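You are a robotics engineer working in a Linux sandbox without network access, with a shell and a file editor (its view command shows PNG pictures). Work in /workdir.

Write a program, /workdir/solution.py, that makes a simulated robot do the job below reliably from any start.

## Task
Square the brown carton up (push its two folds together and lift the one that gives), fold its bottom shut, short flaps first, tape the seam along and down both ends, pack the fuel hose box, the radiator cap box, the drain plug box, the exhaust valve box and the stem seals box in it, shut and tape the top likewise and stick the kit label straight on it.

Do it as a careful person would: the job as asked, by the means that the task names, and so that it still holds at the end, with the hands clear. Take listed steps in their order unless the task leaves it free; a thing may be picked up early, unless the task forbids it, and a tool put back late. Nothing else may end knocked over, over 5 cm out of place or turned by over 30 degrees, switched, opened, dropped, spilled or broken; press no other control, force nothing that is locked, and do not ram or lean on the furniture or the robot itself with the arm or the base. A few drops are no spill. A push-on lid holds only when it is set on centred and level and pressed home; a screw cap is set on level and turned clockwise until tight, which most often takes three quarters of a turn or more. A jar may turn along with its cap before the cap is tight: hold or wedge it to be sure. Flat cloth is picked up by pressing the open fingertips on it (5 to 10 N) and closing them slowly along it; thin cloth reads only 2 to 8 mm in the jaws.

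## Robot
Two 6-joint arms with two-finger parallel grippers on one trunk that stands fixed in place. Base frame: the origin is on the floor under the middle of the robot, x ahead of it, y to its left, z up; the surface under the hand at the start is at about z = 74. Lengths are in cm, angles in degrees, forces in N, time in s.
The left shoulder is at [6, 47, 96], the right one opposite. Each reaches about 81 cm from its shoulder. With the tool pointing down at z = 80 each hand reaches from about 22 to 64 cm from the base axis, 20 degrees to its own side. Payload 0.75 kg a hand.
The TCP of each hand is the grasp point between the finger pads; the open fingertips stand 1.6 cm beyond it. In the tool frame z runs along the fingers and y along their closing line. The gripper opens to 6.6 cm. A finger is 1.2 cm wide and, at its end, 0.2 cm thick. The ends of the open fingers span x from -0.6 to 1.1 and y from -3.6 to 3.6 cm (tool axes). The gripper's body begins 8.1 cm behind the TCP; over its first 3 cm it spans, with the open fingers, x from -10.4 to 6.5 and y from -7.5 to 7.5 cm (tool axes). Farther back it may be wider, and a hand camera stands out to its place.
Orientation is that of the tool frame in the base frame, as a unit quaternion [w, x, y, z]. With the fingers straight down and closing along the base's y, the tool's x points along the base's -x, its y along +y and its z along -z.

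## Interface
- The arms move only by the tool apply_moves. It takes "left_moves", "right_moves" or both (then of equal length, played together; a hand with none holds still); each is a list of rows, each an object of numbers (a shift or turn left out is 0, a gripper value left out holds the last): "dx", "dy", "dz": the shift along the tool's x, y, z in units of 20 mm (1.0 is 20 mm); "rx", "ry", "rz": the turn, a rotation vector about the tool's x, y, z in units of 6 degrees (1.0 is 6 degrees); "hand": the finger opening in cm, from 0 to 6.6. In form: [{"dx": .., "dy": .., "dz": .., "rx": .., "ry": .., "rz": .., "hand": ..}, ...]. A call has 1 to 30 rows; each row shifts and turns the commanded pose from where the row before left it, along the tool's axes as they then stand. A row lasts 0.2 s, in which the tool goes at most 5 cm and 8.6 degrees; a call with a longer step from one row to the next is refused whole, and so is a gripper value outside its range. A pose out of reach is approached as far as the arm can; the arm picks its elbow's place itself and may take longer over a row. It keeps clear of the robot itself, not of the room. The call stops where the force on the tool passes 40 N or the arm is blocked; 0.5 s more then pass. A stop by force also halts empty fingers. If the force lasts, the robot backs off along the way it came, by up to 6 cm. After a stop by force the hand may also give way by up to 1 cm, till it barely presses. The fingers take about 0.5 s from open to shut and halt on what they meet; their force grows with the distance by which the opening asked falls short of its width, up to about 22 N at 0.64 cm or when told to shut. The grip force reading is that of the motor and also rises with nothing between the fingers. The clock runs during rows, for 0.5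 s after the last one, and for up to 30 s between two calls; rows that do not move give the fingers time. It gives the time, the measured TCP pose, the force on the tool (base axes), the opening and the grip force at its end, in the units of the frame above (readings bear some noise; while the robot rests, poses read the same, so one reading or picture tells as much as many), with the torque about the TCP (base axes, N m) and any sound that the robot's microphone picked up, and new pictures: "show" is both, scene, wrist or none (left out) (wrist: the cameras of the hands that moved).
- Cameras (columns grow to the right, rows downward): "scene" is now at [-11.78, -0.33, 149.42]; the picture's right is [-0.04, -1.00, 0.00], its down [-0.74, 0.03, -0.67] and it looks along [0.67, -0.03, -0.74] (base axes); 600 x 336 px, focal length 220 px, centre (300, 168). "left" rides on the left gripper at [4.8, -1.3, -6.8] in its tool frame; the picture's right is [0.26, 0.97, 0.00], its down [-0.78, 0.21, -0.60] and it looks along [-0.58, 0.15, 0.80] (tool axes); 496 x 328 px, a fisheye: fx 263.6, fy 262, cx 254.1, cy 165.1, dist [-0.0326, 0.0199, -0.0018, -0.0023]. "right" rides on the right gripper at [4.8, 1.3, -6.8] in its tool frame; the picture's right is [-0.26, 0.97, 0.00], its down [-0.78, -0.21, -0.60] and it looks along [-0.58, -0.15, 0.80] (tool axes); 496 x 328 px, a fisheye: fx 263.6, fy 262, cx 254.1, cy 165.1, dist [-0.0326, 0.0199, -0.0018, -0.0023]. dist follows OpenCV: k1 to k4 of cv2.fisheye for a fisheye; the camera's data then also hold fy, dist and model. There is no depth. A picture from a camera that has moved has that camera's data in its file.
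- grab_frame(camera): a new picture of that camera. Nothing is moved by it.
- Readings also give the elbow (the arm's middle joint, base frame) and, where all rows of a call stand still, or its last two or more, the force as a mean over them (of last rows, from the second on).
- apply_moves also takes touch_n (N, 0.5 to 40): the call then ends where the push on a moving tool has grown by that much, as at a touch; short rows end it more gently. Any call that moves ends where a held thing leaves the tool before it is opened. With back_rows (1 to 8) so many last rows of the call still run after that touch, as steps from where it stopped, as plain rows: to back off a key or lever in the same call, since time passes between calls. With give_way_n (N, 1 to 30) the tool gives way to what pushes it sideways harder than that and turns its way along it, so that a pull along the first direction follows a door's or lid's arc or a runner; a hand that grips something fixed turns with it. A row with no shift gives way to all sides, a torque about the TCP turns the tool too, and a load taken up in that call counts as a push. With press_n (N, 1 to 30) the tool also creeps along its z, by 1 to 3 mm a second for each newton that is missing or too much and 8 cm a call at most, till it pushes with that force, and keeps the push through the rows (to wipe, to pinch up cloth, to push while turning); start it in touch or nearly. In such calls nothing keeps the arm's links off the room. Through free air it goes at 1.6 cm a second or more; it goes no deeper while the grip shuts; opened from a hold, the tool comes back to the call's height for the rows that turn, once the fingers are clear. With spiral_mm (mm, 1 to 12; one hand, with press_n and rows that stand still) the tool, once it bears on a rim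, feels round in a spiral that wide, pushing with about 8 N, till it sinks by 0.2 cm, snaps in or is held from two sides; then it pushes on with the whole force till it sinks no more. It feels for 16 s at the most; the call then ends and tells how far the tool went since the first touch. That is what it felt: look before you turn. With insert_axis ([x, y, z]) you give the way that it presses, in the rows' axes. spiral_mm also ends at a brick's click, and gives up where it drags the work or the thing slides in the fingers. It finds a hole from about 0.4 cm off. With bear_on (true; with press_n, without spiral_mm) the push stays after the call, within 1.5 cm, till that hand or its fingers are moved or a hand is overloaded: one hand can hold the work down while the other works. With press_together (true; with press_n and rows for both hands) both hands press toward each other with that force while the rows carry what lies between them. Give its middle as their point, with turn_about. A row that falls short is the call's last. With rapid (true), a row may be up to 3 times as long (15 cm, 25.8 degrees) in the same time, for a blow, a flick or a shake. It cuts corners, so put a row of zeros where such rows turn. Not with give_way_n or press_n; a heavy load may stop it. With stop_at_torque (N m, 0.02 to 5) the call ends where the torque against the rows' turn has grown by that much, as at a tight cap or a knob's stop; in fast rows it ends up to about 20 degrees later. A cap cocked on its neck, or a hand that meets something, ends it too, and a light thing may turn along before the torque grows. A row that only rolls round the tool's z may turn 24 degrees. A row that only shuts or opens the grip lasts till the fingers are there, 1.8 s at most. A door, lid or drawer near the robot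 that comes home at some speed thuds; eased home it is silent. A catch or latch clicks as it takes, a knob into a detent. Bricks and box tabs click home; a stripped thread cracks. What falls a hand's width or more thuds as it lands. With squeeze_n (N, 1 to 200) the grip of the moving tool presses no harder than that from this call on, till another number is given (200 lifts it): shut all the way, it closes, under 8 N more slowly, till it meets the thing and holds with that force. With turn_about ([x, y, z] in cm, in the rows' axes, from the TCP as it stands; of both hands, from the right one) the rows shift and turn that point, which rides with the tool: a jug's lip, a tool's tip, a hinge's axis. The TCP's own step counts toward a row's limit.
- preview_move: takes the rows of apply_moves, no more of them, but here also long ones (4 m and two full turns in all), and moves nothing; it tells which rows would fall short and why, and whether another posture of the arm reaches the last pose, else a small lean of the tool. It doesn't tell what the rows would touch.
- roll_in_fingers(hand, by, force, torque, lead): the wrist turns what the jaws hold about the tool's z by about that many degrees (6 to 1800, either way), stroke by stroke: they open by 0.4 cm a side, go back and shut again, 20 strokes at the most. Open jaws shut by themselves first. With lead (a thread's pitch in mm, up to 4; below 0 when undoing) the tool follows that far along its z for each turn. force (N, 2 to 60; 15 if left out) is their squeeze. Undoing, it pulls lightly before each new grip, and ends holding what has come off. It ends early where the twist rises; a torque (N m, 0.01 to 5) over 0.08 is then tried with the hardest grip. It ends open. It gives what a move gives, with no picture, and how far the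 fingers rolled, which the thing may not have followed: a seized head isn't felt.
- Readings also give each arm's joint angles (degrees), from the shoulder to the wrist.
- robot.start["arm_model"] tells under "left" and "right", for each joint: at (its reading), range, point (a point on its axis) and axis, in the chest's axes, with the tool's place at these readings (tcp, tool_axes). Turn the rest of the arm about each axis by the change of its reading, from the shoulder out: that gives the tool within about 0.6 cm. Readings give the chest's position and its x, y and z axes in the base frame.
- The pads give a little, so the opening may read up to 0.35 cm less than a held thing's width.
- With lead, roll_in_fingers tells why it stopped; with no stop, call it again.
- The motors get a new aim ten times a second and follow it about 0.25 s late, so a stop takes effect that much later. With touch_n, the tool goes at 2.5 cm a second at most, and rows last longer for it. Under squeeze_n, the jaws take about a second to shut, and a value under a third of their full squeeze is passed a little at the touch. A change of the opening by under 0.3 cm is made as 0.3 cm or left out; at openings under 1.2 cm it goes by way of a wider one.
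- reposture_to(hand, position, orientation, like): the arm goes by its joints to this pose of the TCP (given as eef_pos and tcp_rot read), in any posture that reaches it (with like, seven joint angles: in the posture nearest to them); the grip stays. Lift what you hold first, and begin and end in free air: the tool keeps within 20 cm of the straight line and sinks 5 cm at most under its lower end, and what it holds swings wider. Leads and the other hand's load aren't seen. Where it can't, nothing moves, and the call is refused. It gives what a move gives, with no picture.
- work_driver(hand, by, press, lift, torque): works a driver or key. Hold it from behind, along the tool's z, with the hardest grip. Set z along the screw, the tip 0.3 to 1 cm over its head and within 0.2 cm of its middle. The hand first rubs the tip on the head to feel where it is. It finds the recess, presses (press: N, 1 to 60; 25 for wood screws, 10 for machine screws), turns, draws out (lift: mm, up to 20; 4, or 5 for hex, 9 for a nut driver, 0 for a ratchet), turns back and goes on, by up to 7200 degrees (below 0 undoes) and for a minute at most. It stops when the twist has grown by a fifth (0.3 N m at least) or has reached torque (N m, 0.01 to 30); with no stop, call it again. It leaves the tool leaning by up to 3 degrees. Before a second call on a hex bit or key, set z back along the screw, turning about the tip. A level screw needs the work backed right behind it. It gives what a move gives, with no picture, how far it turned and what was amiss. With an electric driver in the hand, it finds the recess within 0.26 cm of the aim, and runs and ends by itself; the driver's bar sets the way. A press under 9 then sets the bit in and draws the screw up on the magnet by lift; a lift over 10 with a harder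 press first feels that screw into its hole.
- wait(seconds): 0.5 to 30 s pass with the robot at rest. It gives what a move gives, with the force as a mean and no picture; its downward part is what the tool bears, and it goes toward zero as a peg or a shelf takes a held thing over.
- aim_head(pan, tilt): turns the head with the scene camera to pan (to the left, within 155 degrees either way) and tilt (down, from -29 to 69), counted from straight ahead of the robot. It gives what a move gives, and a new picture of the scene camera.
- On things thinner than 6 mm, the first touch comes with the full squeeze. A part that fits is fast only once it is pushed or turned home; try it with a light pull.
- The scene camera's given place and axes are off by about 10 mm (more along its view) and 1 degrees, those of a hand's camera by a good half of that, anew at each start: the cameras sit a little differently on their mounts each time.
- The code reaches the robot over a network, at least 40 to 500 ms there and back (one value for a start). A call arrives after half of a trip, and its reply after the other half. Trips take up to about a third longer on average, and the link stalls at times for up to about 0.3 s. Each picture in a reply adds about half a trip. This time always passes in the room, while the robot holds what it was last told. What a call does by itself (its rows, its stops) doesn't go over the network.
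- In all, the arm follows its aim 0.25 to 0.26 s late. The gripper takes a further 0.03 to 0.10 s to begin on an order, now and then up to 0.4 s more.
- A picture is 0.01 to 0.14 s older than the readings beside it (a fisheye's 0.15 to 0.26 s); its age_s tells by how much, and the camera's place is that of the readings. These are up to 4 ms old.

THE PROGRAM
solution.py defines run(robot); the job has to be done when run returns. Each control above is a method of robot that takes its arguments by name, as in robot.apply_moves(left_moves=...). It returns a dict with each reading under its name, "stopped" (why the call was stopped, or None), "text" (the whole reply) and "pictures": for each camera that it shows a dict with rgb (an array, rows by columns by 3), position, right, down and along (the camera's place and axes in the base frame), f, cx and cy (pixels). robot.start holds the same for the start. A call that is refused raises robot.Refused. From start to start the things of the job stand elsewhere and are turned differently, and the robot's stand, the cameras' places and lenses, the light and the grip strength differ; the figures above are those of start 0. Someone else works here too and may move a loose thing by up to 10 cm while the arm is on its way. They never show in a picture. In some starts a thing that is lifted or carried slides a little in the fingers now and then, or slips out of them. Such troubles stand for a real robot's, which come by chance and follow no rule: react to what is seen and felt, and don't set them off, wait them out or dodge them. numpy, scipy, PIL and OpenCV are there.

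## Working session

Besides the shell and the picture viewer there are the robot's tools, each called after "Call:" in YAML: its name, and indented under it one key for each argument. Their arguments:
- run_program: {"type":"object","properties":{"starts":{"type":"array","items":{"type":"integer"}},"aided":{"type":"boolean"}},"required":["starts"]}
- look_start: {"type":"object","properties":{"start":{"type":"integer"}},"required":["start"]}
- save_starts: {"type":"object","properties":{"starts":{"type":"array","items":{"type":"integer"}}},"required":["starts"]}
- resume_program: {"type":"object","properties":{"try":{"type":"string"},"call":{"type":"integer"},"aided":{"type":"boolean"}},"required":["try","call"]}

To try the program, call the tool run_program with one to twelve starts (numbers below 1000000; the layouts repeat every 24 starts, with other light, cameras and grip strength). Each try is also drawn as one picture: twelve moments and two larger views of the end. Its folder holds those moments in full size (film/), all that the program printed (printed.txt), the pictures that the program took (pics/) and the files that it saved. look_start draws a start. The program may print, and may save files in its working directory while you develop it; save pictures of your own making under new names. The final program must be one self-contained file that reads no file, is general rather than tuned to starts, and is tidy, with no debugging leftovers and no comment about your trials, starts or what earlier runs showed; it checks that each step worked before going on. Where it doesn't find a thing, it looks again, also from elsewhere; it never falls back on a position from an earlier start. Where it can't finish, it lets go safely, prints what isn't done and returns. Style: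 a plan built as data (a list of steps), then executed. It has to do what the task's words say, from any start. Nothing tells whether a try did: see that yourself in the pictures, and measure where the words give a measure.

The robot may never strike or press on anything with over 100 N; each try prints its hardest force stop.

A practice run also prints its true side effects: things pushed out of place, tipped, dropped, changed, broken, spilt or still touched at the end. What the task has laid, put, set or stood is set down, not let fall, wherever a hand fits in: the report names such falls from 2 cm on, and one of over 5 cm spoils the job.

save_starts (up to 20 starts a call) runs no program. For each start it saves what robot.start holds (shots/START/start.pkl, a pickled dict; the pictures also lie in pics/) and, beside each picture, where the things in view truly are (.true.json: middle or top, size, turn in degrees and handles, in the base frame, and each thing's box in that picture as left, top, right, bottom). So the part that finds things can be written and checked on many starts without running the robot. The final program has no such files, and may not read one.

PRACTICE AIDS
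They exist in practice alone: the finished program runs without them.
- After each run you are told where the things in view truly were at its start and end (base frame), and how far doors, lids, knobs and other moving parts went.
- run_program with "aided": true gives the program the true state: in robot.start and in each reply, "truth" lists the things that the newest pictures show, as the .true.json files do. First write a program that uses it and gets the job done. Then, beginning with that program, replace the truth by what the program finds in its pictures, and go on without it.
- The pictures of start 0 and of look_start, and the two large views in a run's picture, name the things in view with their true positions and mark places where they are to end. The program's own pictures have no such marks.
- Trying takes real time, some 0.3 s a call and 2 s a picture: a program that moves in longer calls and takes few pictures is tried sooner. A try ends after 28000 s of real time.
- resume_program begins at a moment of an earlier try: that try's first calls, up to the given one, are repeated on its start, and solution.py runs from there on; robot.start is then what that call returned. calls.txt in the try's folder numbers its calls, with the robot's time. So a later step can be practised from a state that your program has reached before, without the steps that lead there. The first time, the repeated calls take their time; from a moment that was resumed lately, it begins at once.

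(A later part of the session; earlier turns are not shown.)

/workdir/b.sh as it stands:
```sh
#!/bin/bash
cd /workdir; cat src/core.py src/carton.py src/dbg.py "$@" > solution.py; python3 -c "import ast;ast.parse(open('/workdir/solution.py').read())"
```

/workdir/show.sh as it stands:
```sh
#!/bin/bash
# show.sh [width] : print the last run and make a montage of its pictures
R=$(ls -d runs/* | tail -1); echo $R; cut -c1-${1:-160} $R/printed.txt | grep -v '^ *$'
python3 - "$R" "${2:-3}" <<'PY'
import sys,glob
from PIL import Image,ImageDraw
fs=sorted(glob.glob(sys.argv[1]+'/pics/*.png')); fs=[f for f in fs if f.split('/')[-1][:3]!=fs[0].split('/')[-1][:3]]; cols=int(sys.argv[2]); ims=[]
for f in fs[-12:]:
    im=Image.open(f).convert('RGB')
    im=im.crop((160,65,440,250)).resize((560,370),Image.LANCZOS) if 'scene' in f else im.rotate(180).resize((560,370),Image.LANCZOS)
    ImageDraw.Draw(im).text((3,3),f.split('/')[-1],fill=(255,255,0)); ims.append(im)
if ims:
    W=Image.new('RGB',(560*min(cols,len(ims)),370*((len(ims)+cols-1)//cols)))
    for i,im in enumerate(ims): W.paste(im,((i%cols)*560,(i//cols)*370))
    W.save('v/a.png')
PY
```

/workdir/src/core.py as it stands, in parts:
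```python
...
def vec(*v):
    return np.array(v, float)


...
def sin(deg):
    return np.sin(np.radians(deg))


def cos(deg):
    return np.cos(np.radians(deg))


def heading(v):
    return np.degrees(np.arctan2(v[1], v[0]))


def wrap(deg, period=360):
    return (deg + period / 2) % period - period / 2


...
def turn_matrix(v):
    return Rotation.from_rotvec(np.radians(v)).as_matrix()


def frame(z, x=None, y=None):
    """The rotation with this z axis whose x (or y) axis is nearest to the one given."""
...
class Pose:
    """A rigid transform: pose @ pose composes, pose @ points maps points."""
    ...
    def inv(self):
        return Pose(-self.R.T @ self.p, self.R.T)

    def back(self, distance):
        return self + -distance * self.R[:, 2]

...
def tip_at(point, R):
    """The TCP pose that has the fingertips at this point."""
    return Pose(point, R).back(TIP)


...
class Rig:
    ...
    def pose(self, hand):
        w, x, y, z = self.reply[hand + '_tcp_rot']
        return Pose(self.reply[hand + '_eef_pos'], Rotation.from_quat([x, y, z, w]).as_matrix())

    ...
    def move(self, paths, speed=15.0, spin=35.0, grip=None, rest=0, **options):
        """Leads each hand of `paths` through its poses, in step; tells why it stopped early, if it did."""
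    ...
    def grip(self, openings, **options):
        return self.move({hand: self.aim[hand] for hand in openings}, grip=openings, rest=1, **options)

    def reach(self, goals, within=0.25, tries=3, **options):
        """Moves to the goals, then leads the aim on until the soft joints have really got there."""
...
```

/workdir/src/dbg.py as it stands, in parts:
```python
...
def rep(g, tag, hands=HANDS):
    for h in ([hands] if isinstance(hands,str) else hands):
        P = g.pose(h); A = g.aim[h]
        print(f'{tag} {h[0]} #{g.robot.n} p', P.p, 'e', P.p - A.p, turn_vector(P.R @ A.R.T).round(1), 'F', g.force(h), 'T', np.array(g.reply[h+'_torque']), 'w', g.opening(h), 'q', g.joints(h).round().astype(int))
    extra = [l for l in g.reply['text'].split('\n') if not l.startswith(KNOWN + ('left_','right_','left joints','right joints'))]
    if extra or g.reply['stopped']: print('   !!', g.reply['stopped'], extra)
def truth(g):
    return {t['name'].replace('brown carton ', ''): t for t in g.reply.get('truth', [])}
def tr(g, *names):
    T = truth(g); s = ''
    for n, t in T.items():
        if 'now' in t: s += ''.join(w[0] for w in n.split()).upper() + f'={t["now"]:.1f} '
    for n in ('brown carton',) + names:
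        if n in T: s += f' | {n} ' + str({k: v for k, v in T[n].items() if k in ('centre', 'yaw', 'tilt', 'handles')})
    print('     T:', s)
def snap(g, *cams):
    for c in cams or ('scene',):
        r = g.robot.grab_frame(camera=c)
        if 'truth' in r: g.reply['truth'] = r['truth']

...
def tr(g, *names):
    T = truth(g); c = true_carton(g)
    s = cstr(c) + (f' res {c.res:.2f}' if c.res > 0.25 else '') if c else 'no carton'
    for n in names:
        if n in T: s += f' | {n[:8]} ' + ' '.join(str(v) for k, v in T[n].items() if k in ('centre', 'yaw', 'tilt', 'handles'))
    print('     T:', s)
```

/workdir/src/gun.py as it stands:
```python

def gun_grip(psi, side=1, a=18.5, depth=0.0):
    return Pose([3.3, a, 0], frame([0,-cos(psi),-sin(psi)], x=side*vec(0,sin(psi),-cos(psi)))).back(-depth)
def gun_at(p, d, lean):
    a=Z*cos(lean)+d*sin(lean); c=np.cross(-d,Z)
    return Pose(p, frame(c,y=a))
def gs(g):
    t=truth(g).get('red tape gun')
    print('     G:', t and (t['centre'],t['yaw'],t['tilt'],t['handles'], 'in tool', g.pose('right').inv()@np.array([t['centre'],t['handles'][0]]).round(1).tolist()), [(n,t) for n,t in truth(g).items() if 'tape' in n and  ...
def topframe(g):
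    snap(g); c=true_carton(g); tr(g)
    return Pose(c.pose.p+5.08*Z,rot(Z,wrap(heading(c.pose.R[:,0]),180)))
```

```bash
cd /workdir && cat > src/e2.py <<'EOF'
def main(g, mem):
    K=topframe(g)
    def RT(s,t=40): return frame([0,-s*sin(t),-cos(t)],x=-X)
    def F(s,a,r=5.5,off=0.5,t=40,x=0):
        return K@tip_at([x,s*(8.67-r*sin(a)+off*cos(a)),r*cos(a)+off*sin(a)],RT(s,t))
    g.move({'left':[F(1,0,off=5),K@tip_at([0,11,-2.5],RT(1,60)),K@tip_at([0,8.3,-2.5],RT(1,60))],'right':F(-1,0,off=5)},grip={'left':0,'right':0})
    for aa in [(0,15,30),(45,60),(75,90,110)]:
        g.move({'right':[F(-1,a) for a in aa]},speed=8); rep(g,f'f{aa}'); snap(g); tr(g)
    K=topframe(g)
    g.move({'left':[K@tip_at([0,11,-2.5],RT(1,60)),F(1,0,off=2)]})
    for aa in [(0,15,30),(45,60),(75,90)]:
        g.move({'left':[F(1,a) for a in aa]},speed=8); rep(g,f'f{aa}'); snap(g); tr(g)
    RS=frame([sin(45),0,-cos(45)],x=-Z)
    K=topframe(g)
    g.move({'left':[K@tip_at([-4,3,1.5],RT(1,30)),K@tip_at([-8,3,1.5],RS)]},speed=8); snap(g); tr(g)
    g.move({'left':K@tip_at([-8,0,1.5],RS)},grip={'left':6.6})
    g.move({'left':K@tip_at([-8,0,-1.7],RS)},speed=5); rep(g,'hold'); 
    g.move({'right':g.aim['right']+vec(0,-12,10)}); K=topframe(g)
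    h='right'
    GUN=Pose([35,-25.6,76.9],frame(Z,y=-Y))
    G=GUN@gun_grip(52,1,18.8)
    g.reach({h:[Pose([35,-35,105],frame(-Z,x=-Y)),G.back(8)]},grip={h:6.6}); rep(g,'above',h)
    g.reach({h:G}); rep(g,'at',h)
    g.grip({h:0},squeeze_n=200); rep(g,'grip',h)
    g.move({h:G+25*Z},speed=8)
    Kg=gun_grip(49,1,18.8)
    g.move({h:[gun_at([40,-22,92],-X,10)@Kg,K@gun_at([16,0,-2],-X,10)@Kg]}); rep(g,'ready',h); snap(g); gs(g); tr(g)
EOF
./b.sh src/gun.py src/e2.py
```

```text
(no output)
```

Call:
resume_program:
  try: "027_start5"
  call: 178
  aided: true

```text
start 5: the program ran to its end; ended at 378 s after 34 calls; force stops 0; side effects: kit carton back bottom is still touched; kit carton front bottom is still touched; kit tape gun is still touched; picture: runs/029_start5/film.png
truly, at the start (base frame, cm): brown carton middle [38.5, 8.5, 74.2], turned -90.0 degrees; fuel hose box middle [31.5, 28.2, 76.0], turned 21.0 degrees; brown carton inside top [34.0, 8.5, 82.8], turned -90.0 degrees; radiator cap box middle [42.8, 32.2, 76.0], turned 180.0 degrees; drain plug box middle [57.0, 28.3, 75.3], turned -42.0 degrees; exhaust valve box middle [46.1, 44.4, 75.4], turned -96.0 degrees; stem seals box middle [26.6, 38.4, 75.1], turned 62.0 degrees; kit label middle [53.5, -40.5, 81.5], turned -90.0 degrees; brown carton back bottom flap middle [29.1, -8.5, 75.2], turned to 0.0 degrees (shut 90.0, open 0.0); brown carton back wall middle [38.5, -8.5, 75.2], turned to 178.0 degrees (shut 90.0, open 0.0); brown carton front bottom flap middle [29.1, 8.5, 74.2], turned to 0.0 degrees (shut 90.0, open 0.0); brown carton left bottom flap middle [29.5, 12.0, 74.9], turned to 0.0 degrees (shut 90.0, open 0.0); brown carton left wall middle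 [38.5, 12.0, 74.9], turned to 2.0 degrees (shut 90.0, open 0.0); brown carton back top flap middle [47.9, -8.5, 75.2], turned to 0.0 degrees (shut 90.0, open 0.0); brown carton front top flap middle [47.9, 8.5, 74.2], turned to 0.0 degrees (shut 90.0, open 0.0); brown carton left top flap middle [47.5, 12.0, 74.9], turned to 0.0 degrees (shut 90.0, open 0.0)
truly, at the end (base frame, cm): brown carton middle [37.4, -14.3, 87.6], turned 2.0 degrees; fuel hose box middle [28.4, 52.1, 76.0], turned 3.0 degrees; brown carton inside top [37.1, -5.6, 92.1], turned 2.0 degrees; radiator cap box middle [40.2, 56.0, 76.0], turned -179.0 degrees; drain plug box middle [57.2, 28.6, 75.3], turned -42.0 degrees; exhaust valve box middle [45.7, 45.3, 75.4], turned -97.0 degrees; stem seals box middle [26.6, 38.4, 75.1], turned 62.0 degrees; kit label middle [53.5, -40.5, 81.5], turned -90.0 degrees; brown carton left bottom flap middle [28.9, -5.8, 91.9], turned to 95.7 degrees (shut 90.0, open 0.0); red tape gun middle [54.4, -8.4, 105.8], turned -80.0 degrees; brown carton left wall middle [24.6, -6.1, 87.6], turned to 92.0 degrees (shut 90.0, open 0.0); brown carton back bottom flap middle [36.3, -1.3, 92.7], turned to 90.4 degrees (shut 90.0, open 0.0); brown carton front bottom flap middle [37.2, -10.0, 93.0], turned to 86.5 degrees (shut 90.0, open 0.0); brown carton back wall middle [36.1, 3.0, 87.6], turned to 88.0 degrees (shut 90.0, open 0.0); brown carton left top flap middle [24.6, -6.1, 78.7], turned to 0.4 degrees (shut 90.0, open 0.0); brown carton back top flap middle [36.1, 3.1, 78.3], turned to -1.4 degrees (shut 90.0, open 0.0)
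truly, parts that move: brown carton back bottom flap turns from 90 (shut) to 0 (open) degrees: 0 at the start, 0 to 90.4 on the way, 90.4 at the end; brown carton back wall turns from 90 (shut) to 0 (open) degrees: 178 at the start, 87.8 to 178 on the way, 88 at the end; brown carton front bottom flap turns from 90 (shut) to 0 (open) degrees: 0 at the start, 0 to 90.5 on the way, 86.5 at the end; brown carton left bottom flap turns from 90 (shut) to 0 (open) degrees: 0 at the start, 0 to 95.7 on the way, 95.7 at the end; brown carton left wall turns from 90 (shut) to 0 (open) degrees: 2 at the start, 2 to 92.1 on the way, 92 at the end; brown carton back top flap turns from 90 (shut) to 0 (open) degrees: 0 at the start, -1.7 to 4.4 on the way, -1.4 at the end; brown carton front top flap turns from 90 (shut) to 0 (open) degrees: 0 at the start, -0.5 to 0.7 on the way, 0.7 at the end; brown carton left top flap turns from 90 (shut) to 0 (open) degrees: 0 at the start, 0 to 0.4 on the way, 0.4 at the end
```

```bash
cd /workdir && ./show.sh 200 | grep -v '^       \['
```

```text
runs/029_start5
resumed (np.float64(0.05999999999999517), 180, '../027_start5/state2.pkl')
     T: p [36.89 -6.25 87.62] u [-1.    0.03  0.  ] w [-0. -0. -1.] sq 87.7 bot[f1 r98 b-0 l96] top[f0]
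f(0, 15, 30) l #183 p [37.47  3.95 91.07] e [0.3  0.52 0.07] [-0.   0.   0.1] F [-3.4  9.4  1.3] T [-0.02  0.05 -0.08] w 0.0 q [ 39  25 105  87  44 -29]
f(0, 15, 30) r #183 p [ 36.91 -14.59  99.43] e [ 0.23 -0.96  0.49] [-0.  -0.2 -0.4] F [ -3.5 -10.4   1.6] T [-0.07  0.11  0.09] w 0.0 q [ 33   4 107  42  52  13]
     T: p [36.92 -5.88 87.82] u [-1.    0.03 -0.  ] w [-0.   -0.02 -1.  ] sq 87.8 bot[f12 r98 b-0 l96] top[b1]
f(45, 60) l #185 p [37.63  4.11 91.04] e [0.46 0.68 0.04] [ 0.1 -0.   0.2] F [-3.7  9.5  0.9] T [ 0.02  0.06 -0.11] w 0.0 q [ 39  25 105  86  44 -29]
f(45, 60) r #185 p [ 37.18 -12.58  97.69] e [ 0.43 -1.14  0.58] [-0.2 -0.5 -0.7] F [ -4.1 -11.9   4. ] T [-0.14  0.05  0.11] w 0.0 q [ 35   8 106  42  48  14]
     T: p [36.9  -5.7  87.62] u [-1.    0.03  0.  ] w [-0.  0. -1.] sq 87.7 bot[f46 r98 b-0 l96] top[b4]
f(75, 90, 110) l #187 p [37.55  4.05 91.03] e [0.38 0.62 0.03] [0.1 0.  0. ] F [-4.   8.3  1. ] T [-0.01  0.05 -0.08] w 0.0 q [ 39  25 105  86  44 -29]
f(75, 90, 110) r #187 p [ 37.54 -10.79  94.77] e [ 0.77 -0.18  2.26] [ 2.  -1.7 -0.9] F [ 1.1 -6.  14.3] T [0.02 0.12 0.07] w 0.0 q [ 37  12 107  49  42   6]
     T: p [36.99 -5.77 87.62] u [-1.    0.03  0.  ] w [-0.  0. -1.] sq 88.1 bot[f90 r98 b-0 l96] top[b4]
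     T: p [36.99 -5.77 87.62] u [-1.    0.03  0.  ] w [-0.  0. -1.] sq 88.1 bot[f90 r98 b-0 l96] top[b4]
f(0, 15, 30) l #191 p [37.69  2.59 99.25] e [0.49 0.98 0.31] [ 0.2 -0.2  0.4] F [-3.2 10.1 -0.2] T [ 0.05  0.13 -0.1 ] w 0.0 q [45 20 84 36 52 26]
f(0, 15, 30) r #191 p [ 37.54 -10.71  94.74] e [ 0.77 -0.1   2.23] [ 2.2 -1.6 -1. ] F [ 1.  -4.8 14.6] T [0.1  0.07 0.04] w 0.0 q [ 37  12 107  50  42   6]
     T: p [37.   -5.68 87.62] u [-1.    0.03 -0.  ] w [ 0. -0. -1.] sq 88.1 bot[f90 r98 b16 l96] top[f0]
f(45, 60) l #193 p [37.67  0.22 97.98] e [0.53 0.81 0.87] [-0.2 -0.5  0.5] F [-3.5  9.8  3.7] T [ 0.05  0.12 -0.14] w 0.0 q [47 24 82 36 50 28]
f(45, 60) r #193 p [ 37.54 -10.71  94.74] e [ 0.77 -0.1   2.23] [ 2.2 -1.6 -1. ] F [ 1.6 -5.2 14.1] T [0.1  0.08 0.04] w 0.0 q [ 37  12 107  50  42   6]
     T: p [37.   -5.68 87.62] u [-1.    0.03 -0.  ] w [ 0. -0. -1.] sq 88.1 bot[f90 r98 b41 l96] top[f0]
f(75, 90) l #195 p [37.55 -1.38 96.06] e [0.44 0.2  1.63] [-1.2 -0.7  0.6] F [1.4 1.7 7.8] T [ 0.05  0.13 -0.02] w 0.0 q [48 26 81 38 46 26]
f(75, 90) r #195 p [ 37.54 -10.71  94.74] e [ 0.77 -0.1   2.23] [ 2.2 -1.6 -1. ] F [ 1.2 -2.8 13.1] T [0.05 0.03 0.1 ] w 0.0 q [ 37  12 107  50  42   6]
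     T: p [37.   -5.69 87.62] u [-1.    0.03 -0.  ] w [ 0. -0. -1.] sq 88.1 bot[f90 r98 b64 l96] top[f0]
     T: p [37.   -5.69 87.62] u [-1.    0.03 -0.  ] w [ 0. -0. -1.] sq 88.1 bot[f90 r98 b64 l96] top[f0]
     T: p [36.3  -5.58 87.62] u [-1.    0.02  0.  ] w [-0. -0. -1.] sq 92.1 bot[f90 r98 b78 l96] top[f-0]
hold l #201 p [28.34 -5.41 95.21] e [0.47 0.03 3.08] [-0.2 -2.5 -1. ] F [-4.5  3.6 22.5] T [1.05 0.04 0.37] w 6.6 q [ 82  38  66 -49  72  93]
hold r #201 p [ 37.54 -10.68  94.7 ] e [ 0.77 -0.07  2.19] [ 2.1 -1.6 -1. ] F [-1.  -7.7 16.5] T [ 0.07  0.06 -0.01] w 0.0 q [ 37  12 107  50  42   6]
     T: p [36.3  -6.24 87.62] u [-1.    0.02  0.  ] w [-0.  0. -1.] sq 92.1 bot[f87 r98 b90 l96] top[b-2 l0]
above r #207 p [ 31.68 -49.33  82.91] e [ 0.09  0.36 -0.46] [1.8 0.6 0.1] F [ 1.6 -0.6 -3. ] T [-0.06  0.   -0.03] w 6.6 q [ -30   14  132   38   61 -146]
at r #209 p [ 31.78 -44.2   76.85] e [0.7  0.34 0.45] [ 1.  -1.1  0.1] F [ 1.9 -0.4  0.8] T [0.08 0.05 0.01] w 6.6 q [ -20   24  137   52   48 -156]
grip r #210 p [ 31.68 -44.21  76.75] e [0.6  0.33 0.35] [ 1.  -0.9  0. ] F [ 2.  -2.6  6.6] T [ 0.11 -0.02 -0.02] w 2.21 q [ -20   24  137   52   47 -156]
ready r #213 p [ 52.21  -7.24 109.4 ] e [-0.07 -0.62 -0.39] [ 0.   1.1 -0.4] F [-8.8 -4.1 -8.4] T [ 0.2   0.07 -0.05] w 2.18 q [ 30  31  52  40  67 111]
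     G: ([54.4, -8.4, 105.8], -80.0, 59, [[51.8, -3.4, 113.5]], 'in tool', array([[-3.66,  1.64,  1.74],
     T: p [36.75 -5.65 87.63] u [-1.   -0.04  0.  ] w [-0.  0. -1.] sq 92.0 bot[f86 r98 b90 l96] top[l0]
END call 214                                                                                                                                                                                            
```

```bash
cd /workdir && cat >> src/gun.py <<'EOF'
def true_gun(g, guess):
    t=truth(g).get('red tape gun')
    if not t: return None
    def f(x):
        P=Pose(guess.p+x[:3],turn_matrix(x[3:])@guess.R)
        m=-P.R[:,1]
        return np.r_[P@[5,14.1,0]-t['centre'],P@[3.3,23.4,0]-t['handles'][0],0.1*wrap(heading(m)-t['yaw'])*np.hypot(*m[:2]),0.1*(np.degrees(np.arccos(P.R[2,2]))-t['tilt']),x[3:]*0.002]
    x=least_squares(f,np.zeros(6)+.01).x
    return Pose(guess.p+x[:3],turn_matrix(x[3:])@guess.R)
def gk(g,K,Kg):
    P=true_gun(g,g.pose('right')@Kg.inv())
    if P is None: print('     G: none'); return None
    Q=K.inv()@P; H=P.inv()@g.pose('right')
    print('     G: roller',Q.p,'lean %.0f'%heading((Q.R[2,1],-Q.R[0,1])),'c',Q.R[:,2],'| tcp',H.p,'z',H.R[:,2])
    return H
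EOF
cat > src/e2.py <<'EOF'
def main(g, mem):
    h='right'
    K=topframe(g); Kg=gk(g,K,gun_grip(80,1,18.8))
    def P(x,z,l): return K@gun_at([x,0,z],-X,l)@Kg
    g.move({h:P(17,-2,5)}); snap(g); Kg=gk(g,K,Kg)
    for x,z,l in [(16,-5,-8),(12.6,-5,-8),(12.6,-2.5,-5),(12.8,0,0),(12,1,5),(9,0.5,15),(5,0.5,20),(2,0.5,20)]:
        g.move({h:P(x,z,l)},speed=5); rep(g,f'{x,z,l}',h); snap(g,'scene','left'); gk(g,K,Kg); tr(g)
EOF
./b.sh src/gun.py src/e2.py
```

```text
(no output)
```

Call:
resume_program:
  try: "029_start5"
  call: 211
  aided: true

```text
start 5: the program ran to its end; ended at 401 s after 27 calls; force stops 0; side effects: kit carton left is still touched; kit carton left top is still touched; kit carton front bottom is still touched; kit tape gun is still touched; picture: runs/030_start5/film.png
truly, at the start (base frame, cm): brown carton middle [38.5, 8.5, 74.2], turned -90.0 degrees; fuel hose box middle [31.5, 28.2, 76.0], turned 21.0 degrees; brown carton inside top [34.0, 8.5, 82.8], turned -90.0 degrees; radiator cap box middle [42.8, 32.2, 76.0], turned 180.0 degrees; drain plug box middle [57.0, 28.3, 75.3], turned -42.0 degrees; exhaust valve box middle [46.1, 44.4, 75.4], turned -96.0 degrees; stem seals box middle [26.6, 38.4, 75.1], turned 62.0 degrees; kit label middle [53.5, -40.5, 81.5], turned -90.0 degrees; brown carton back bottom flap middle [29.1, -8.5, 75.2], turned to 0.0 degrees (shut 90.0, open 0.0); brown carton back wall middle [38.5, -8.5, 75.2], turned to 178.0 degrees (shut 90.0, open 0.0); brown carton front bottom flap middle [29.1, 8.5, 74.2], turned to 0.0 degrees (shut 90.0, open 0.0); brown carton left bottom flap middle [29.5, 12.0, 74.9], turned to 0.0 degrees (shut 90.0, open 0.0); brown carton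 left wall middle [38.5, 12.0, 74.9], turned to 2.0 degrees (shut 90.0, open 0.0); brown carton back top flap middle [47.9, -8.5, 75.2], turned to 0.0 degrees (shut 90.0, open 0.0); brown carton front top flap middle [47.9, 8.5, 74.2], turned to 0.0 degrees (shut 90.0, open 0.0); brown carton left top flap middle [47.5, 12.0, 74.9], turned to 0.0 degrees (shut 90.0, open 0.0)
truly, at the end (base frame, cm): brown carton middle [29.8, -13.8, 87.6], turned 2.0 degrees; fuel hose box middle [28.4, 52.1, 76.0], turned 3.0 degrees; brown carton inside top [29.4, -5.2, 92.1], turned 2.0 degrees; radiator cap box middle [40.2, 56.0, 76.0], turned -179.0 degrees; drain plug box middle [57.2, 28.6, 75.3], turned -42.0 degrees; exhaust valve box middle [45.7, 45.3, 75.4], turned -97.0 degrees; stem seals box middle [26.6, 38.4, 75.1], turned 62.0 degrees; kit label middle [53.5, -40.5, 81.5], turned -90.0 degrees; brown carton front bottom flap middle [29.6, -9.5, 93.2], turned to 84.2 degrees (shut 90.0, open 0.0); brown carton back bottom flap middle [29.9, -0.8, 92.7], turned to 90.1 degrees (shut 90.0, open 0.0); red tape gun middle [39.6, -5.8, 108.6], turned 8.0 degrees; brown carton left bottom flap middle [21.9, -5.6, 91.9], turned to 95.7 degrees (shut 90.0, open 0.0); brown carton right bottom flap middle [37.7, -4.6, 91.7], turned to 98.1 degrees (shut 90.0, open 0.0); brown carton left wall middle [17.6, -5.6, 87.6], turned to 87.7 degrees (shut 90.0, open 0.0); brown carton right wall middle [41.9, -4.6, 87.6], turned to 87.7 degrees (shut 90.0, open 0.0)
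truly, parts that move: brown carton back bottom flap turns from 90 (shut) to 0 (open) degrees: 0 at the start, 0 to 90.4 on the way, 90.1 at the end; brown carton back wall turns from 90 (shut) to 0 (open) degrees: 178 at the start, 87.8 to 178 on the way, 92.3 at the end; brown carton front bottom flap turns from 90 (shut) to 0 (open) degrees: 0 at the start, 0 to 90.5 on the way, 84.2 at the end; brown carton left bottom flap turns from 90 (shut) to 0 (open) degrees: 0 at the start, 0 to 95.7 on the way, 95.7 at the end; brown carton left wall turns from 90 (shut) to 0 (open) degrees: 2 at the start, 2 to 92.1 on the way, 87.7 at the end; brown carton back top flap turns from 90 (shut) to 0 (open) degrees: 0 at the start, -1.7 to 4.4 on the way, -1.7 at the end; brown carton front top flap turns from 90 (shut) to 0 (open) degrees: 0 at the start, -0.5 to 0.7 on the way, 0.7 at the end; brown carton left top flap turns from 90 (shut) to 0 (open) degrees: 0 at the start, 0 to 0.4 on the way, 0.4 at the end
```

```bash
cd /workdir && tail -3 runs/029_start5/calls.txt; ./show.sh 200 | grep -v '^       \['
```

```text
210 376.7 s apply_moves
211 377.8 s apply_moves
212 378.0 s grab_frame
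runs/030_start5
resumed (np.float64(0.07000000000000561), 214, '../029_start5/state2.pkl')
     T: p [36.75 -5.65 87.63] u [-1.   -0.04  0.  ] w [-0.  0. -1.] sq 92.0 bot[f86 r98 b90 l96] top[l0]
     G: roller [ 13.63 -10.44   0.51] lean 5 c [-0.14 -0.85  0.52] | tcp [ 3.27 17.91  1.1 ] z [ 0.   -0.17 -0.99]
     G: roller [15.93 -0.44 -2.7 ] lean 3 c [ 0.1 -1.   0. ] | tcp [ 3.64 17.94  1.08] z [ 0.1  -0.19 -0.98]
(16, -5, -8) r #218 p [ 58.9   -5.93 104.39] e [ 0.02 -0.04 -0.57] [-0.3  0.8  0.2] F [-3.1 -1.6 -4. ] T [0.02 0.1  0.12] w 2.18 q [22 50 45 79 66 97]
     G: roller [16.   -0.38 -5.87] lean -9 c [-0.04 -1.    0.03] | tcp [ 3.47 18.25  1.07] z [ 0.05 -0.17 -0.98]
     T: p [36.75 -5.65 87.63] u [-1.   -0.04  0.  ] w [-0.  0. -1.] sq 92.0 bot[f86 r98 b90 l96] top[l0]
(12.6, -5, -8) r #221 p [57.21 -6.49 94.81] e [0. 0. 0.] [0. 0. 0.] F [-3.  -1.7 -2.7] T [ 0.02 -0.15  0.02] w 2.18 q [23 50 59 81 63 88]
   !! stopped in row 4 (right hand): the arm was blocked; the commanded pose is now the measured one []
     G: roller [ 13.33  -1.15 -14.95] lean -11 c [-0.07 -1.    0.07] | tcp [ 3.77 18.05  1.07] z [ 0.02 -0.22 -0.98]
     T: p [36.78 -5.65 87.61] u [-1.   -0.04  0.  ] w [-0. -0. -1.] sq 91.6 bot[f86 r98 b90 l96] top[]
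(12.6, -2.5, -5) r #224 p [ 55.37  -6.35 105.33] e [ 0.8  -0.3  -2.43] [-1.   1.6 -0.3] F [ 9.2  2.7 -5.7] T [ 0.03 -0.16  0.14] w 2.18 q [24 39 62 82 62 88]
     G: roller [13.5   0.06 -5.24] lean -4 c [-0.07 -1.   -0.  ] | tcp [ 3.79 18.2   1.06] z [ 0.03 -0.22 -0.98]
     T: p [36.65 -5.64 87.63] u [-1.   -0.04  0.  ] w [-0.  0. -1.] sq 90.5 bot[f85 r98 b89 l96] top[l0]
(12.8, 0, 0) r #227 p [ 54.04  -6.29 108.41] e [ 0.82 -0.19 -2.23] [-0.6  1.9 -0.2] F [10.4  4.5 -3.9] T [ 0.04 -0.03  0.08] w 2.18 q [24 34 65 82 61 85]
     G: roller [13.65  0.36 -2.53] lean 0 c [-0.07 -1.   -0.02] | tcp [ 3.82 18.23  1.06] z [ 0.02 -0.22 -0.97]
     T: p [36.65 -5.64 87.63] u [-1.   -0.04  0.  ] w [-0.  0. -1.] sq 90.5 bot[f85 r98 b89 l96] top[l0]
(12, 1, 5) r #230 p [ 51.83  -6.4  109.7 ] e [ 0.99 -0.21 -2.19] [-1.4  1.1 -0.2] F [10.5  3.6 -3.6] T [-0.07 -0.26  0.13] w 2.18 q [26 28 72 83 59 78]
     G: roller [13.19  0.06 -1.44] lean 6 c [-0.02 -1.   -0.02] | tcp [ 3.85 18.15  1.01] z [ 0.07 -0.23 -0.97]
     T: p [36.24 -5.5  87.63] u [-1.   -0.04  0.  ] w [-0.  0. -1.] sq 87.7 bot[f85 r98 b89 l96] top[l0]
(9, 0.5, 15) r #233 p [ 45.7   -6.72 109.93] e [ 1.04 -0.3  -1.54] [-1.1  0.7 -0.3] F [ 9.6  3.7 -4.5] T [ 0.   -0.38  0.05] w 2.18 q [29 17 92 91 53 58]
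     G: roller [10.14  0.52 -0.93] lean 17 c [-0.02 -1.   -0.05] | tcp [ 4.11 17.8   1.02] z [ 0.05 -0.26 -0.97]
     T: p [33.26 -5.17 87.62] u [-1.   -0.05  0.  ] w [-0.  0. -1.] sq 87.7 bot[f84 r98 b89 l96] top[l0]
(5, 0.5, 20) r #236 p [ 40.25  -6.97 110.14] e [ 1.17 -0.34 -1.16] [-1.2 -0.8 -0.6] F [11.   3.8 -4.3] T [-0.02 -0.59  0.06] w 2.18 q [ 33   8 105  97  49  45]
   !! None ['heard: rip']
     G: roller [ 6.77  0.75 -0.26] lean 24 c [-0.03 -1.   -0.07] | tcp [ 4.09 17.64  1.05] z [ 0.04 -0.27 -0.96]
     T: p [29.87 -4.93 87.61] u [-1.   -0.06  0.  ] w [-0.  0. -1.] sq 87.7 bot[f84 r98 b89 l96] top[]
(2, 0.5, 20) r #239 p [ 37.12  -7.12 111.1 ] e [ 1.04 -0.37 -0.2 ] [-0.7 -1.7 -0.6] F [ 8.5  2.8 -1.2] T [-0.11 -0.64 -0.02] w 2.31 q [ 36   2 110 100  47  43]
     G: roller [5.64 0.54 1.25] lean 30 c [ 0.   -1.   -0.05] | tcp [ 4.12 17.56  1.1 ] z [ 0.05 -0.27 -0.96]
     T: p [29.76 -5.11 87.62] u [-1.   -0.04  0.  ] w [-0. -0. -1.] sq 87.7 bot[f84 r98 b90 l96] top[]
END call 241                                                                                                                                                                                            
```

View /workdir/v/a.png

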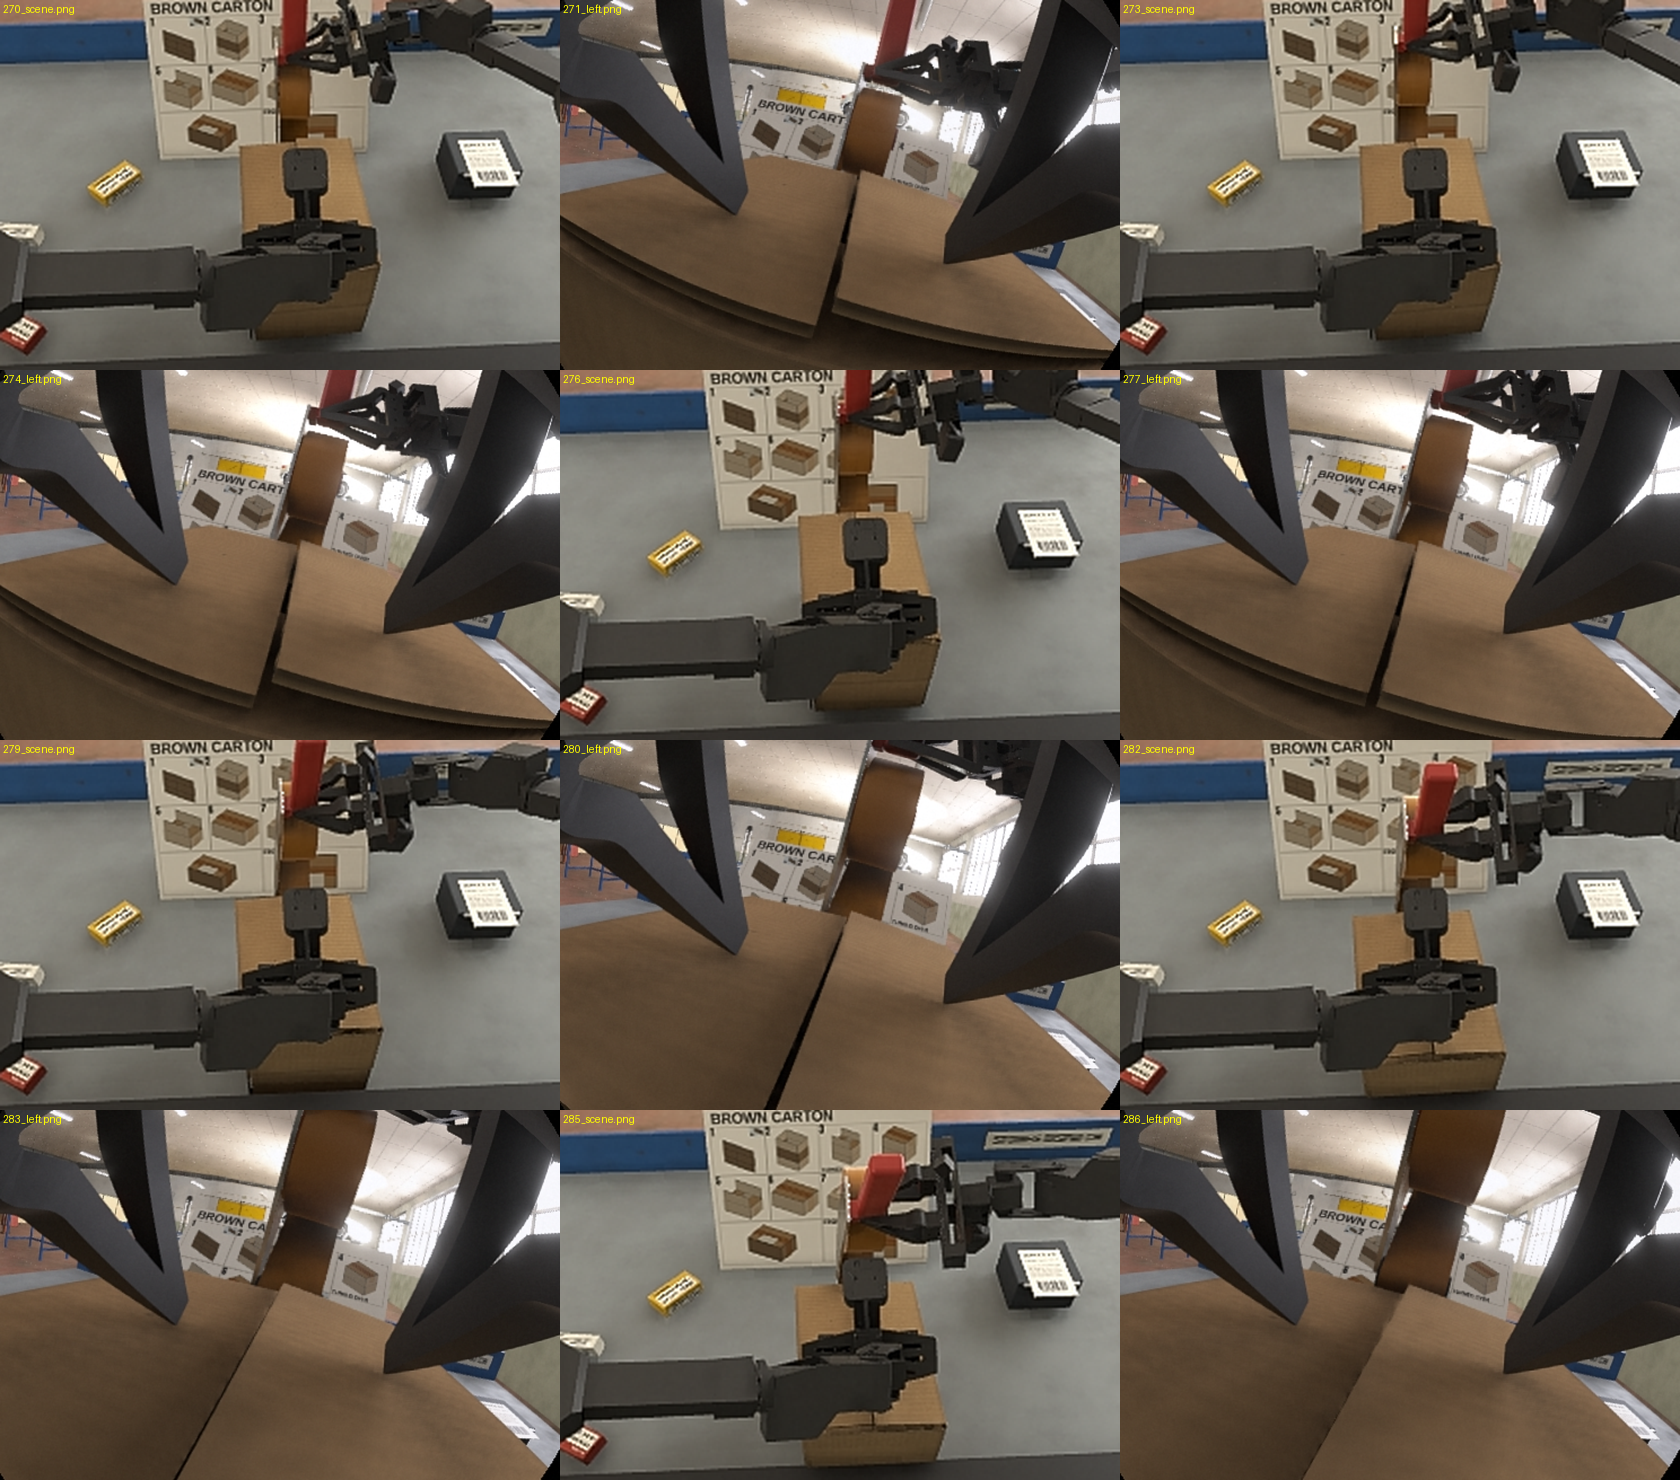

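View /workdir/runs/030_start5/film.png

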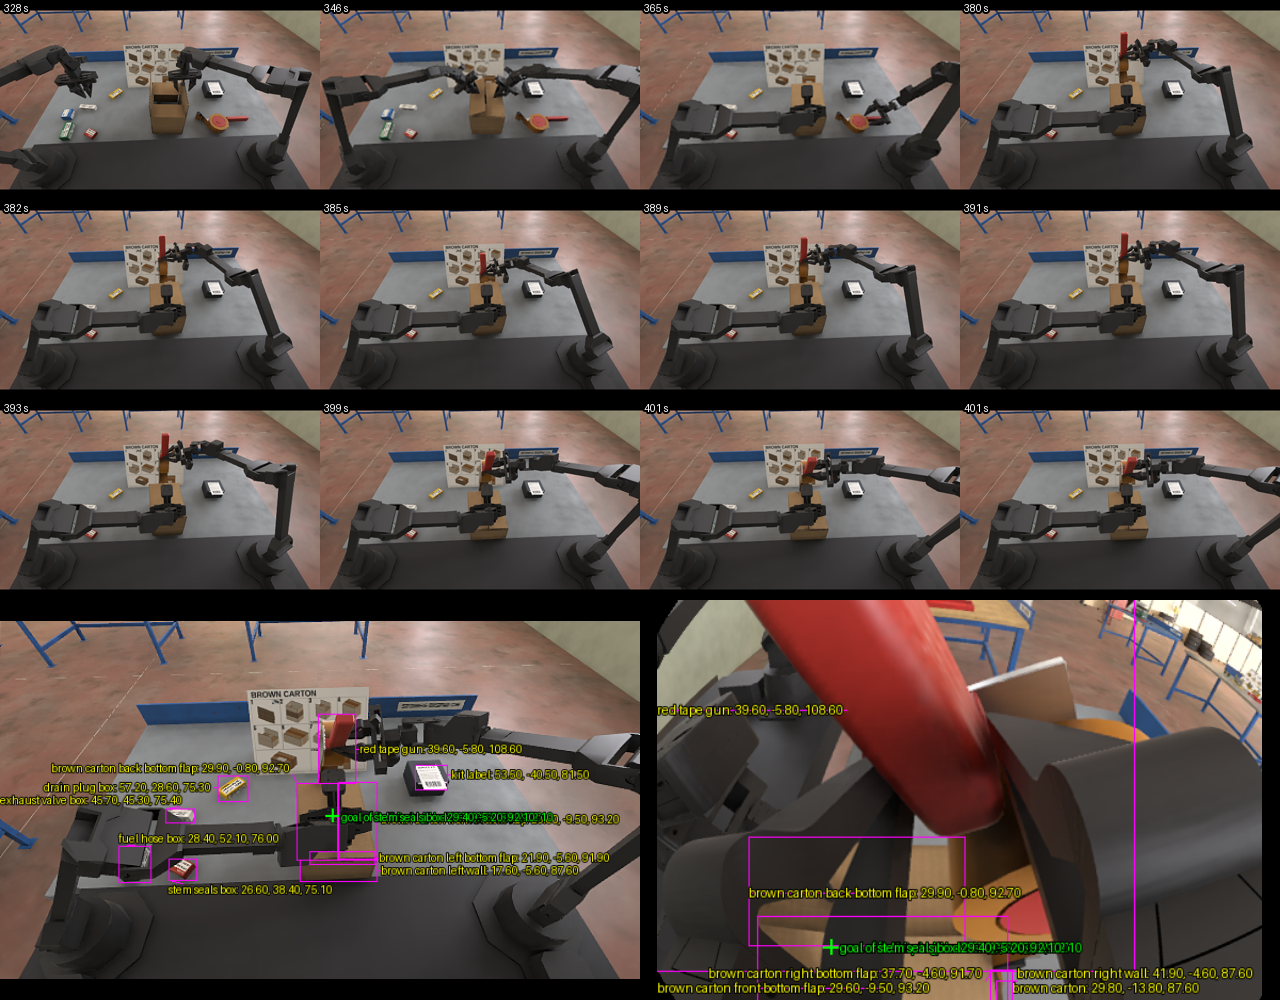

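```bash
cd /workdir && grep -n apply runs/030_start5/calls.txt | tail -9; cat > src/e2.py <<'EOF'
def main(g, mem):
    h='right'
    K=topframe(g); Kg=gk(g,K,gun_grip(80,1,18.8))
    def P(x,z,l): return K@gun_at([x,0,z],-X,l)@Kg
    for x,z,l in [(13,3,5),(13,6,15),(10,6,20),(6,4,20),(5,0.5,20),(2,0.5,20)]:
        g.move({h:P(x,z,l)},speed=5); rep(g,f'{x,z,l}',h); snap(g,'scene','left'); gk(g,K,Kg); tr(g)
EOF
./b.sh src/gun.py src/e2.py
```

```text
213:213 379.8 s apply_moves
215:215 382.3 s apply_moves
218:218 384.6 s apply_moves
221:221 388.9 s apply_moves
224:224 391.1 s apply_moves
227:227 393.1 s apply_moves
230:230 395.9 s apply_moves
233:233 398.4 s apply_moves
236:236 400.4 s apply_moves
```

Call:
resume_program:
  try: "030_start5"
  call: 224
  aided: true

```text
start 5: the program ran to its end; ended at 405 s after 19 calls; force stops 0; side effects: kit carton back bottom is still touched; kit tape gun is still touched; picture: runs/031_start5/film.png
truly, at the start (base frame, cm): brown carton middle [38.5, 8.5, 74.2], turned -90.0 degrees; fuel hose box middle [31.5, 28.2, 76.0], turned 21.0 degrees; brown carton inside top [34.0, 8.5, 82.8], turned -90.0 degrees; radiator cap box middle [42.8, 32.2, 76.0], turned 180.0 degrees; drain plug box middle [57.0, 28.3, 75.3], turned -42.0 degrees; exhaust valve box middle [46.1, 44.4, 75.4], turned -96.0 degrees; stem seals box middle [26.6, 38.4, 75.1], turned 62.0 degrees; kit label middle [53.5, -40.5, 81.5], turned -90.0 degrees; brown carton back bottom flap middle [29.1, -8.5, 75.2], turned to 0.0 degrees (shut 90.0, open 0.0); brown carton back wall middle [38.5, -8.5, 75.2], turned to 178.0 degrees (shut 90.0, open 0.0); brown carton front bottom flap middle [29.1, 8.5, 74.2], turned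 to 0.0 degrees (shut 90.0, open 0.0); brown carton left bottom flap middle [29.5, 12.0, 74.9], turned to 0.0 degrees (shut 90.0, open 0.0); brown carton left wall middle [38.5, 12.0, 74.9], turned to 2.0 degrees (shut 90.0, open 0.0); brown carton back top flap middle [47.9, -8.5, 75.2], turned to 0.0 degrees (shut 90.0, open 0.0); brown carton front top flap middle [47.9, 8.5, 74.2], turned to 0.0 degrees (shut 90.0, open 0.0); brown carton left top flap middle [47.5, 12.0, 74.9], turned to 0.0 degrees (shut 90.0, open 0.0)
truly, at the end (base frame, cm): brown carton middle [37.1, -14.2, 87.6], turned 2.0 degrees; fuel hose box middle [28.4, 52.1, 76.0], turned 3.0 degrees; brown carton inside top [36.7, -5.5, 92.1], turned 2.0 degrees; radiator cap box middle [40.2, 56.0, 76.0], turned -179.0 degrees; drain plug box middle [57.2, 28.6, 75.3], turned -42.0 degrees; exhaust valve box middle [45.7, 45.3, 75.4], turned -97.0 degrees; stem seals box middle [26.6, 38.4, 75.1], turned 62.0 degrees; kit label middle [53.5, -40.5, 81.5], turned -90.0 degrees; brown carton left bottom flap middle [28.8, -5.8, 91.9], turned to 95.7 degrees (shut 90.0, open 0.0); red tape gun middle [38.5, -5.5, 109.1], turned 10.0 degrees; brown carton left wall middle [24.5, -6.0, 87.6], turned to 90.5 degrees (shut 90.0, open 0.0); brown carton back bottom flap middle [36.4, -1.1, 92.7], turned to 90.2 degrees (shut 90.0, open 0.0); brown carton front bottom flap middle [36.9, -9.9, 92.7], turned to 90.7 degrees (shut 90.0, open 0.0); brown carton back wall middle [36.2, 3.2, 87.6], turned to 89.5 degrees (shut 90.0, open 0.0); brown carton left top flap middle [24.5, -6.0, 78.7], turned to 0.4 degrees (shut 90.0, open 0.0); brown carton right wall middle [48.8, -5.0, 87.6], turned to 90.5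 degrees (shut 90.0, open 0.0)
truly, parts that move: brown carton back bottom flap turns from 90 (shut) to 0 (open) degrees: 0 at the start, 0 to 90.4 on the way, 90.2 at the end; brown carton back wall turns from 90 (shut) to 0 (open) degrees: 178 at the start, 88 to 178 on the way, 89.5 at the end; brown carton front bottom flap turns from 90 (shut) to 0 (open) degrees: 0 at the start, 0 to 90.7 on the way, 90.7 at the end; brown carton left bottom flap turns from 90 (shut) to 0 (open) degrees: 0 at the start, 0 to 95.7 on the way, 95.7 at the end; brown carton left wall turns from 90 (shut) to 0 (open) degrees: 2 at the start, 2 to 92 on the way, 90.5 at the end; brown carton back top flap turns from 90 (shut) to 0 (open) degrees: 0 at the start, 0 to 0 on the way, 0 at the end; brown carton front top flap turns from 90 (shut) to 0 (open) degrees: 0 at the start, 0 to 0 on the way, 0 at the end; brown carton left top flap turns from 90 (shut) to 0 (open) degrees: 0 at the start, 0 to 0.4 on the way, 0.4 at the end
```

```bash
cd /workdir && ./show.sh 200 | grep -v '^       \['
```

```text
runs/031_start5
resumed (np.float64(0.0999999999999778), 229, '../030_start5/state2.pkl')
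     T: p [36.65 -5.63 87.63] u [-1.   -0.04  0.  ] w [-0.  0. -1.] sq 90.6 bot[f85 b89 l96] top[l0]
     G: roller [13.77  0.55 -3.02] lean 0 c [-0.06 -1.   -0.04] | tcp [ 3.78 18.74  1.06] z [ 0.04 -0.24 -0.97]
(13, 3, 5) r #231 p [ 52.88  -6.24 112.15] e [ 1.07 -0.16 -2.56] [-1.   2.3 -0.8] F [ 1.7  0.1 -6.6] T [ 0.01 -0.05 -0.1 ] w 2.18 q [25 32 60 74 64 93]
     G: roller [13.31 -0.42  0.54] lean 2 c [-0.05 -1.    0.02] | tcp [ 3.69 18.75  1.05] z [ 0.01 -0.24 -0.97]
     T: p [36.65 -5.6  87.63] u [-1.   -0.04  0.  ] w [-0. -0. -1.] sq 90.6 bot[f85 r98 b89 l96] top[l0]
(13, 6, 15) r #234 p [ 49.43  -6.23 115.82] e [ 0.95 -0.02 -1.97] [-1.1  2.6 -0.3] F [ 8.2  4.6 -3.3] T [-0.09  0.16  0.08] w 2.18 q [27 23 68 74 60 85]
     G: roller [12.64 -0.42  3.95] lean 11 c [ 0.   -1.    0.02] | tcp [ 3.78 18.77  1.01] z [ 0.06 -0.25 -0.97]
     T: p [36.65 -5.57 87.63] u [-1.   -0.04  0.  ] w [-0. -0. -1.] sq 90.5 bot[f85 r98 b89 l96] top[l0]
(10, 6, 20) r #237 p [ 44.71  -6.37 116.04] e [ 0.88  0.03 -1.57] [-1.   2.2 -0.3] F [ 7.9  4.1 -2.3] T [-0.09  0.17  0.07] w 2.18 q [30 14 82 78 55 74]
     G: roller [ 9.45 -0.11  4.38] lean 16 c [ 0.01 -1.    0.  ] | tcp [ 4.01 18.57  0.97] z [ 0.06 -0.26 -0.96]
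     T: p [36.65 -5.57 87.63] u [-1.   -0.04  0.  ] w [-0. -0. -1.] sq 90.5 bot[f85 r98 b89 l96] top[l0]
(6, 4, 20) r #240 p [ 40.47  -6.45 114.38] e [ 0.64  0.11 -1.23] [-0.9  2.1 -0.3] F [ 6.8  4.3 -3.5] T [-0.08  0.15  0.1 ] w 2.18 q [33  7 94 82 51 68]
     G: roller [5.48 0.07 2.86] lean 17 c [ 0.03 -1.   -0.  ] | tcp [ 3.96 18.47  1.  ] z [ 0.07 -0.27 -0.96]
     T: p [36.65 -5.57 87.63] u [-1.   -0.04  0.  ] w [-0. -0. -1.] sq 90.5 bot[f85 r98 b89 l96] top[l0]
(5, 0.5, 20) r #243 p [ 39.24  -6.62 112.67] e [ 0.41 -0.02  0.56] [ 0.6 -0.2 -0.5] F [5.8 1.9 3.3] T [-0.18 -0.09  0.07] w 2.18 q [ 34   6 101  89  49  58]
   !! None ['heard: rip']
     G: roller [4.85 0.58 1.44] lean 20 c [ 0.01 -1.   -0.04] | tcp [ 4.03 18.27  0.99] z [ 0.05 -0.27 -0.96]
     T: p [36.65 -5.5  87.63] u [-1.   -0.04  0.  ] w [-0. -0. -1.] sq 90.5 bot[f91 r98 b90 l96] top[l0]
(2, 0.5, 20) r #246 p [ 36.3   -6.75 112.6 ] e [ 0.46 -0.03  0.49] [ 0.6 -0.3 -0.3] F [5.4 3.1 3.4] T [ 0.04 -0.13  0.11] w 2.18 q [ 36   1 106  90  47  56]
   !! None ['heard: rip']
     G: roller [1.85 0.59 1.45] lean 20 c [ 0.03 -1.   -0.04] | tcp [ 4.04 18.19  0.98] z [ 0.07 -0.28 -0.96]
     T: p [36.65 -5.5  87.62] u [-1.   -0.04  0.  ] w [-0. -0. -1.] sq 90.5 bot[f91 b90 l96] top[l0]
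END call 248                                                                                                                                                                                            
```

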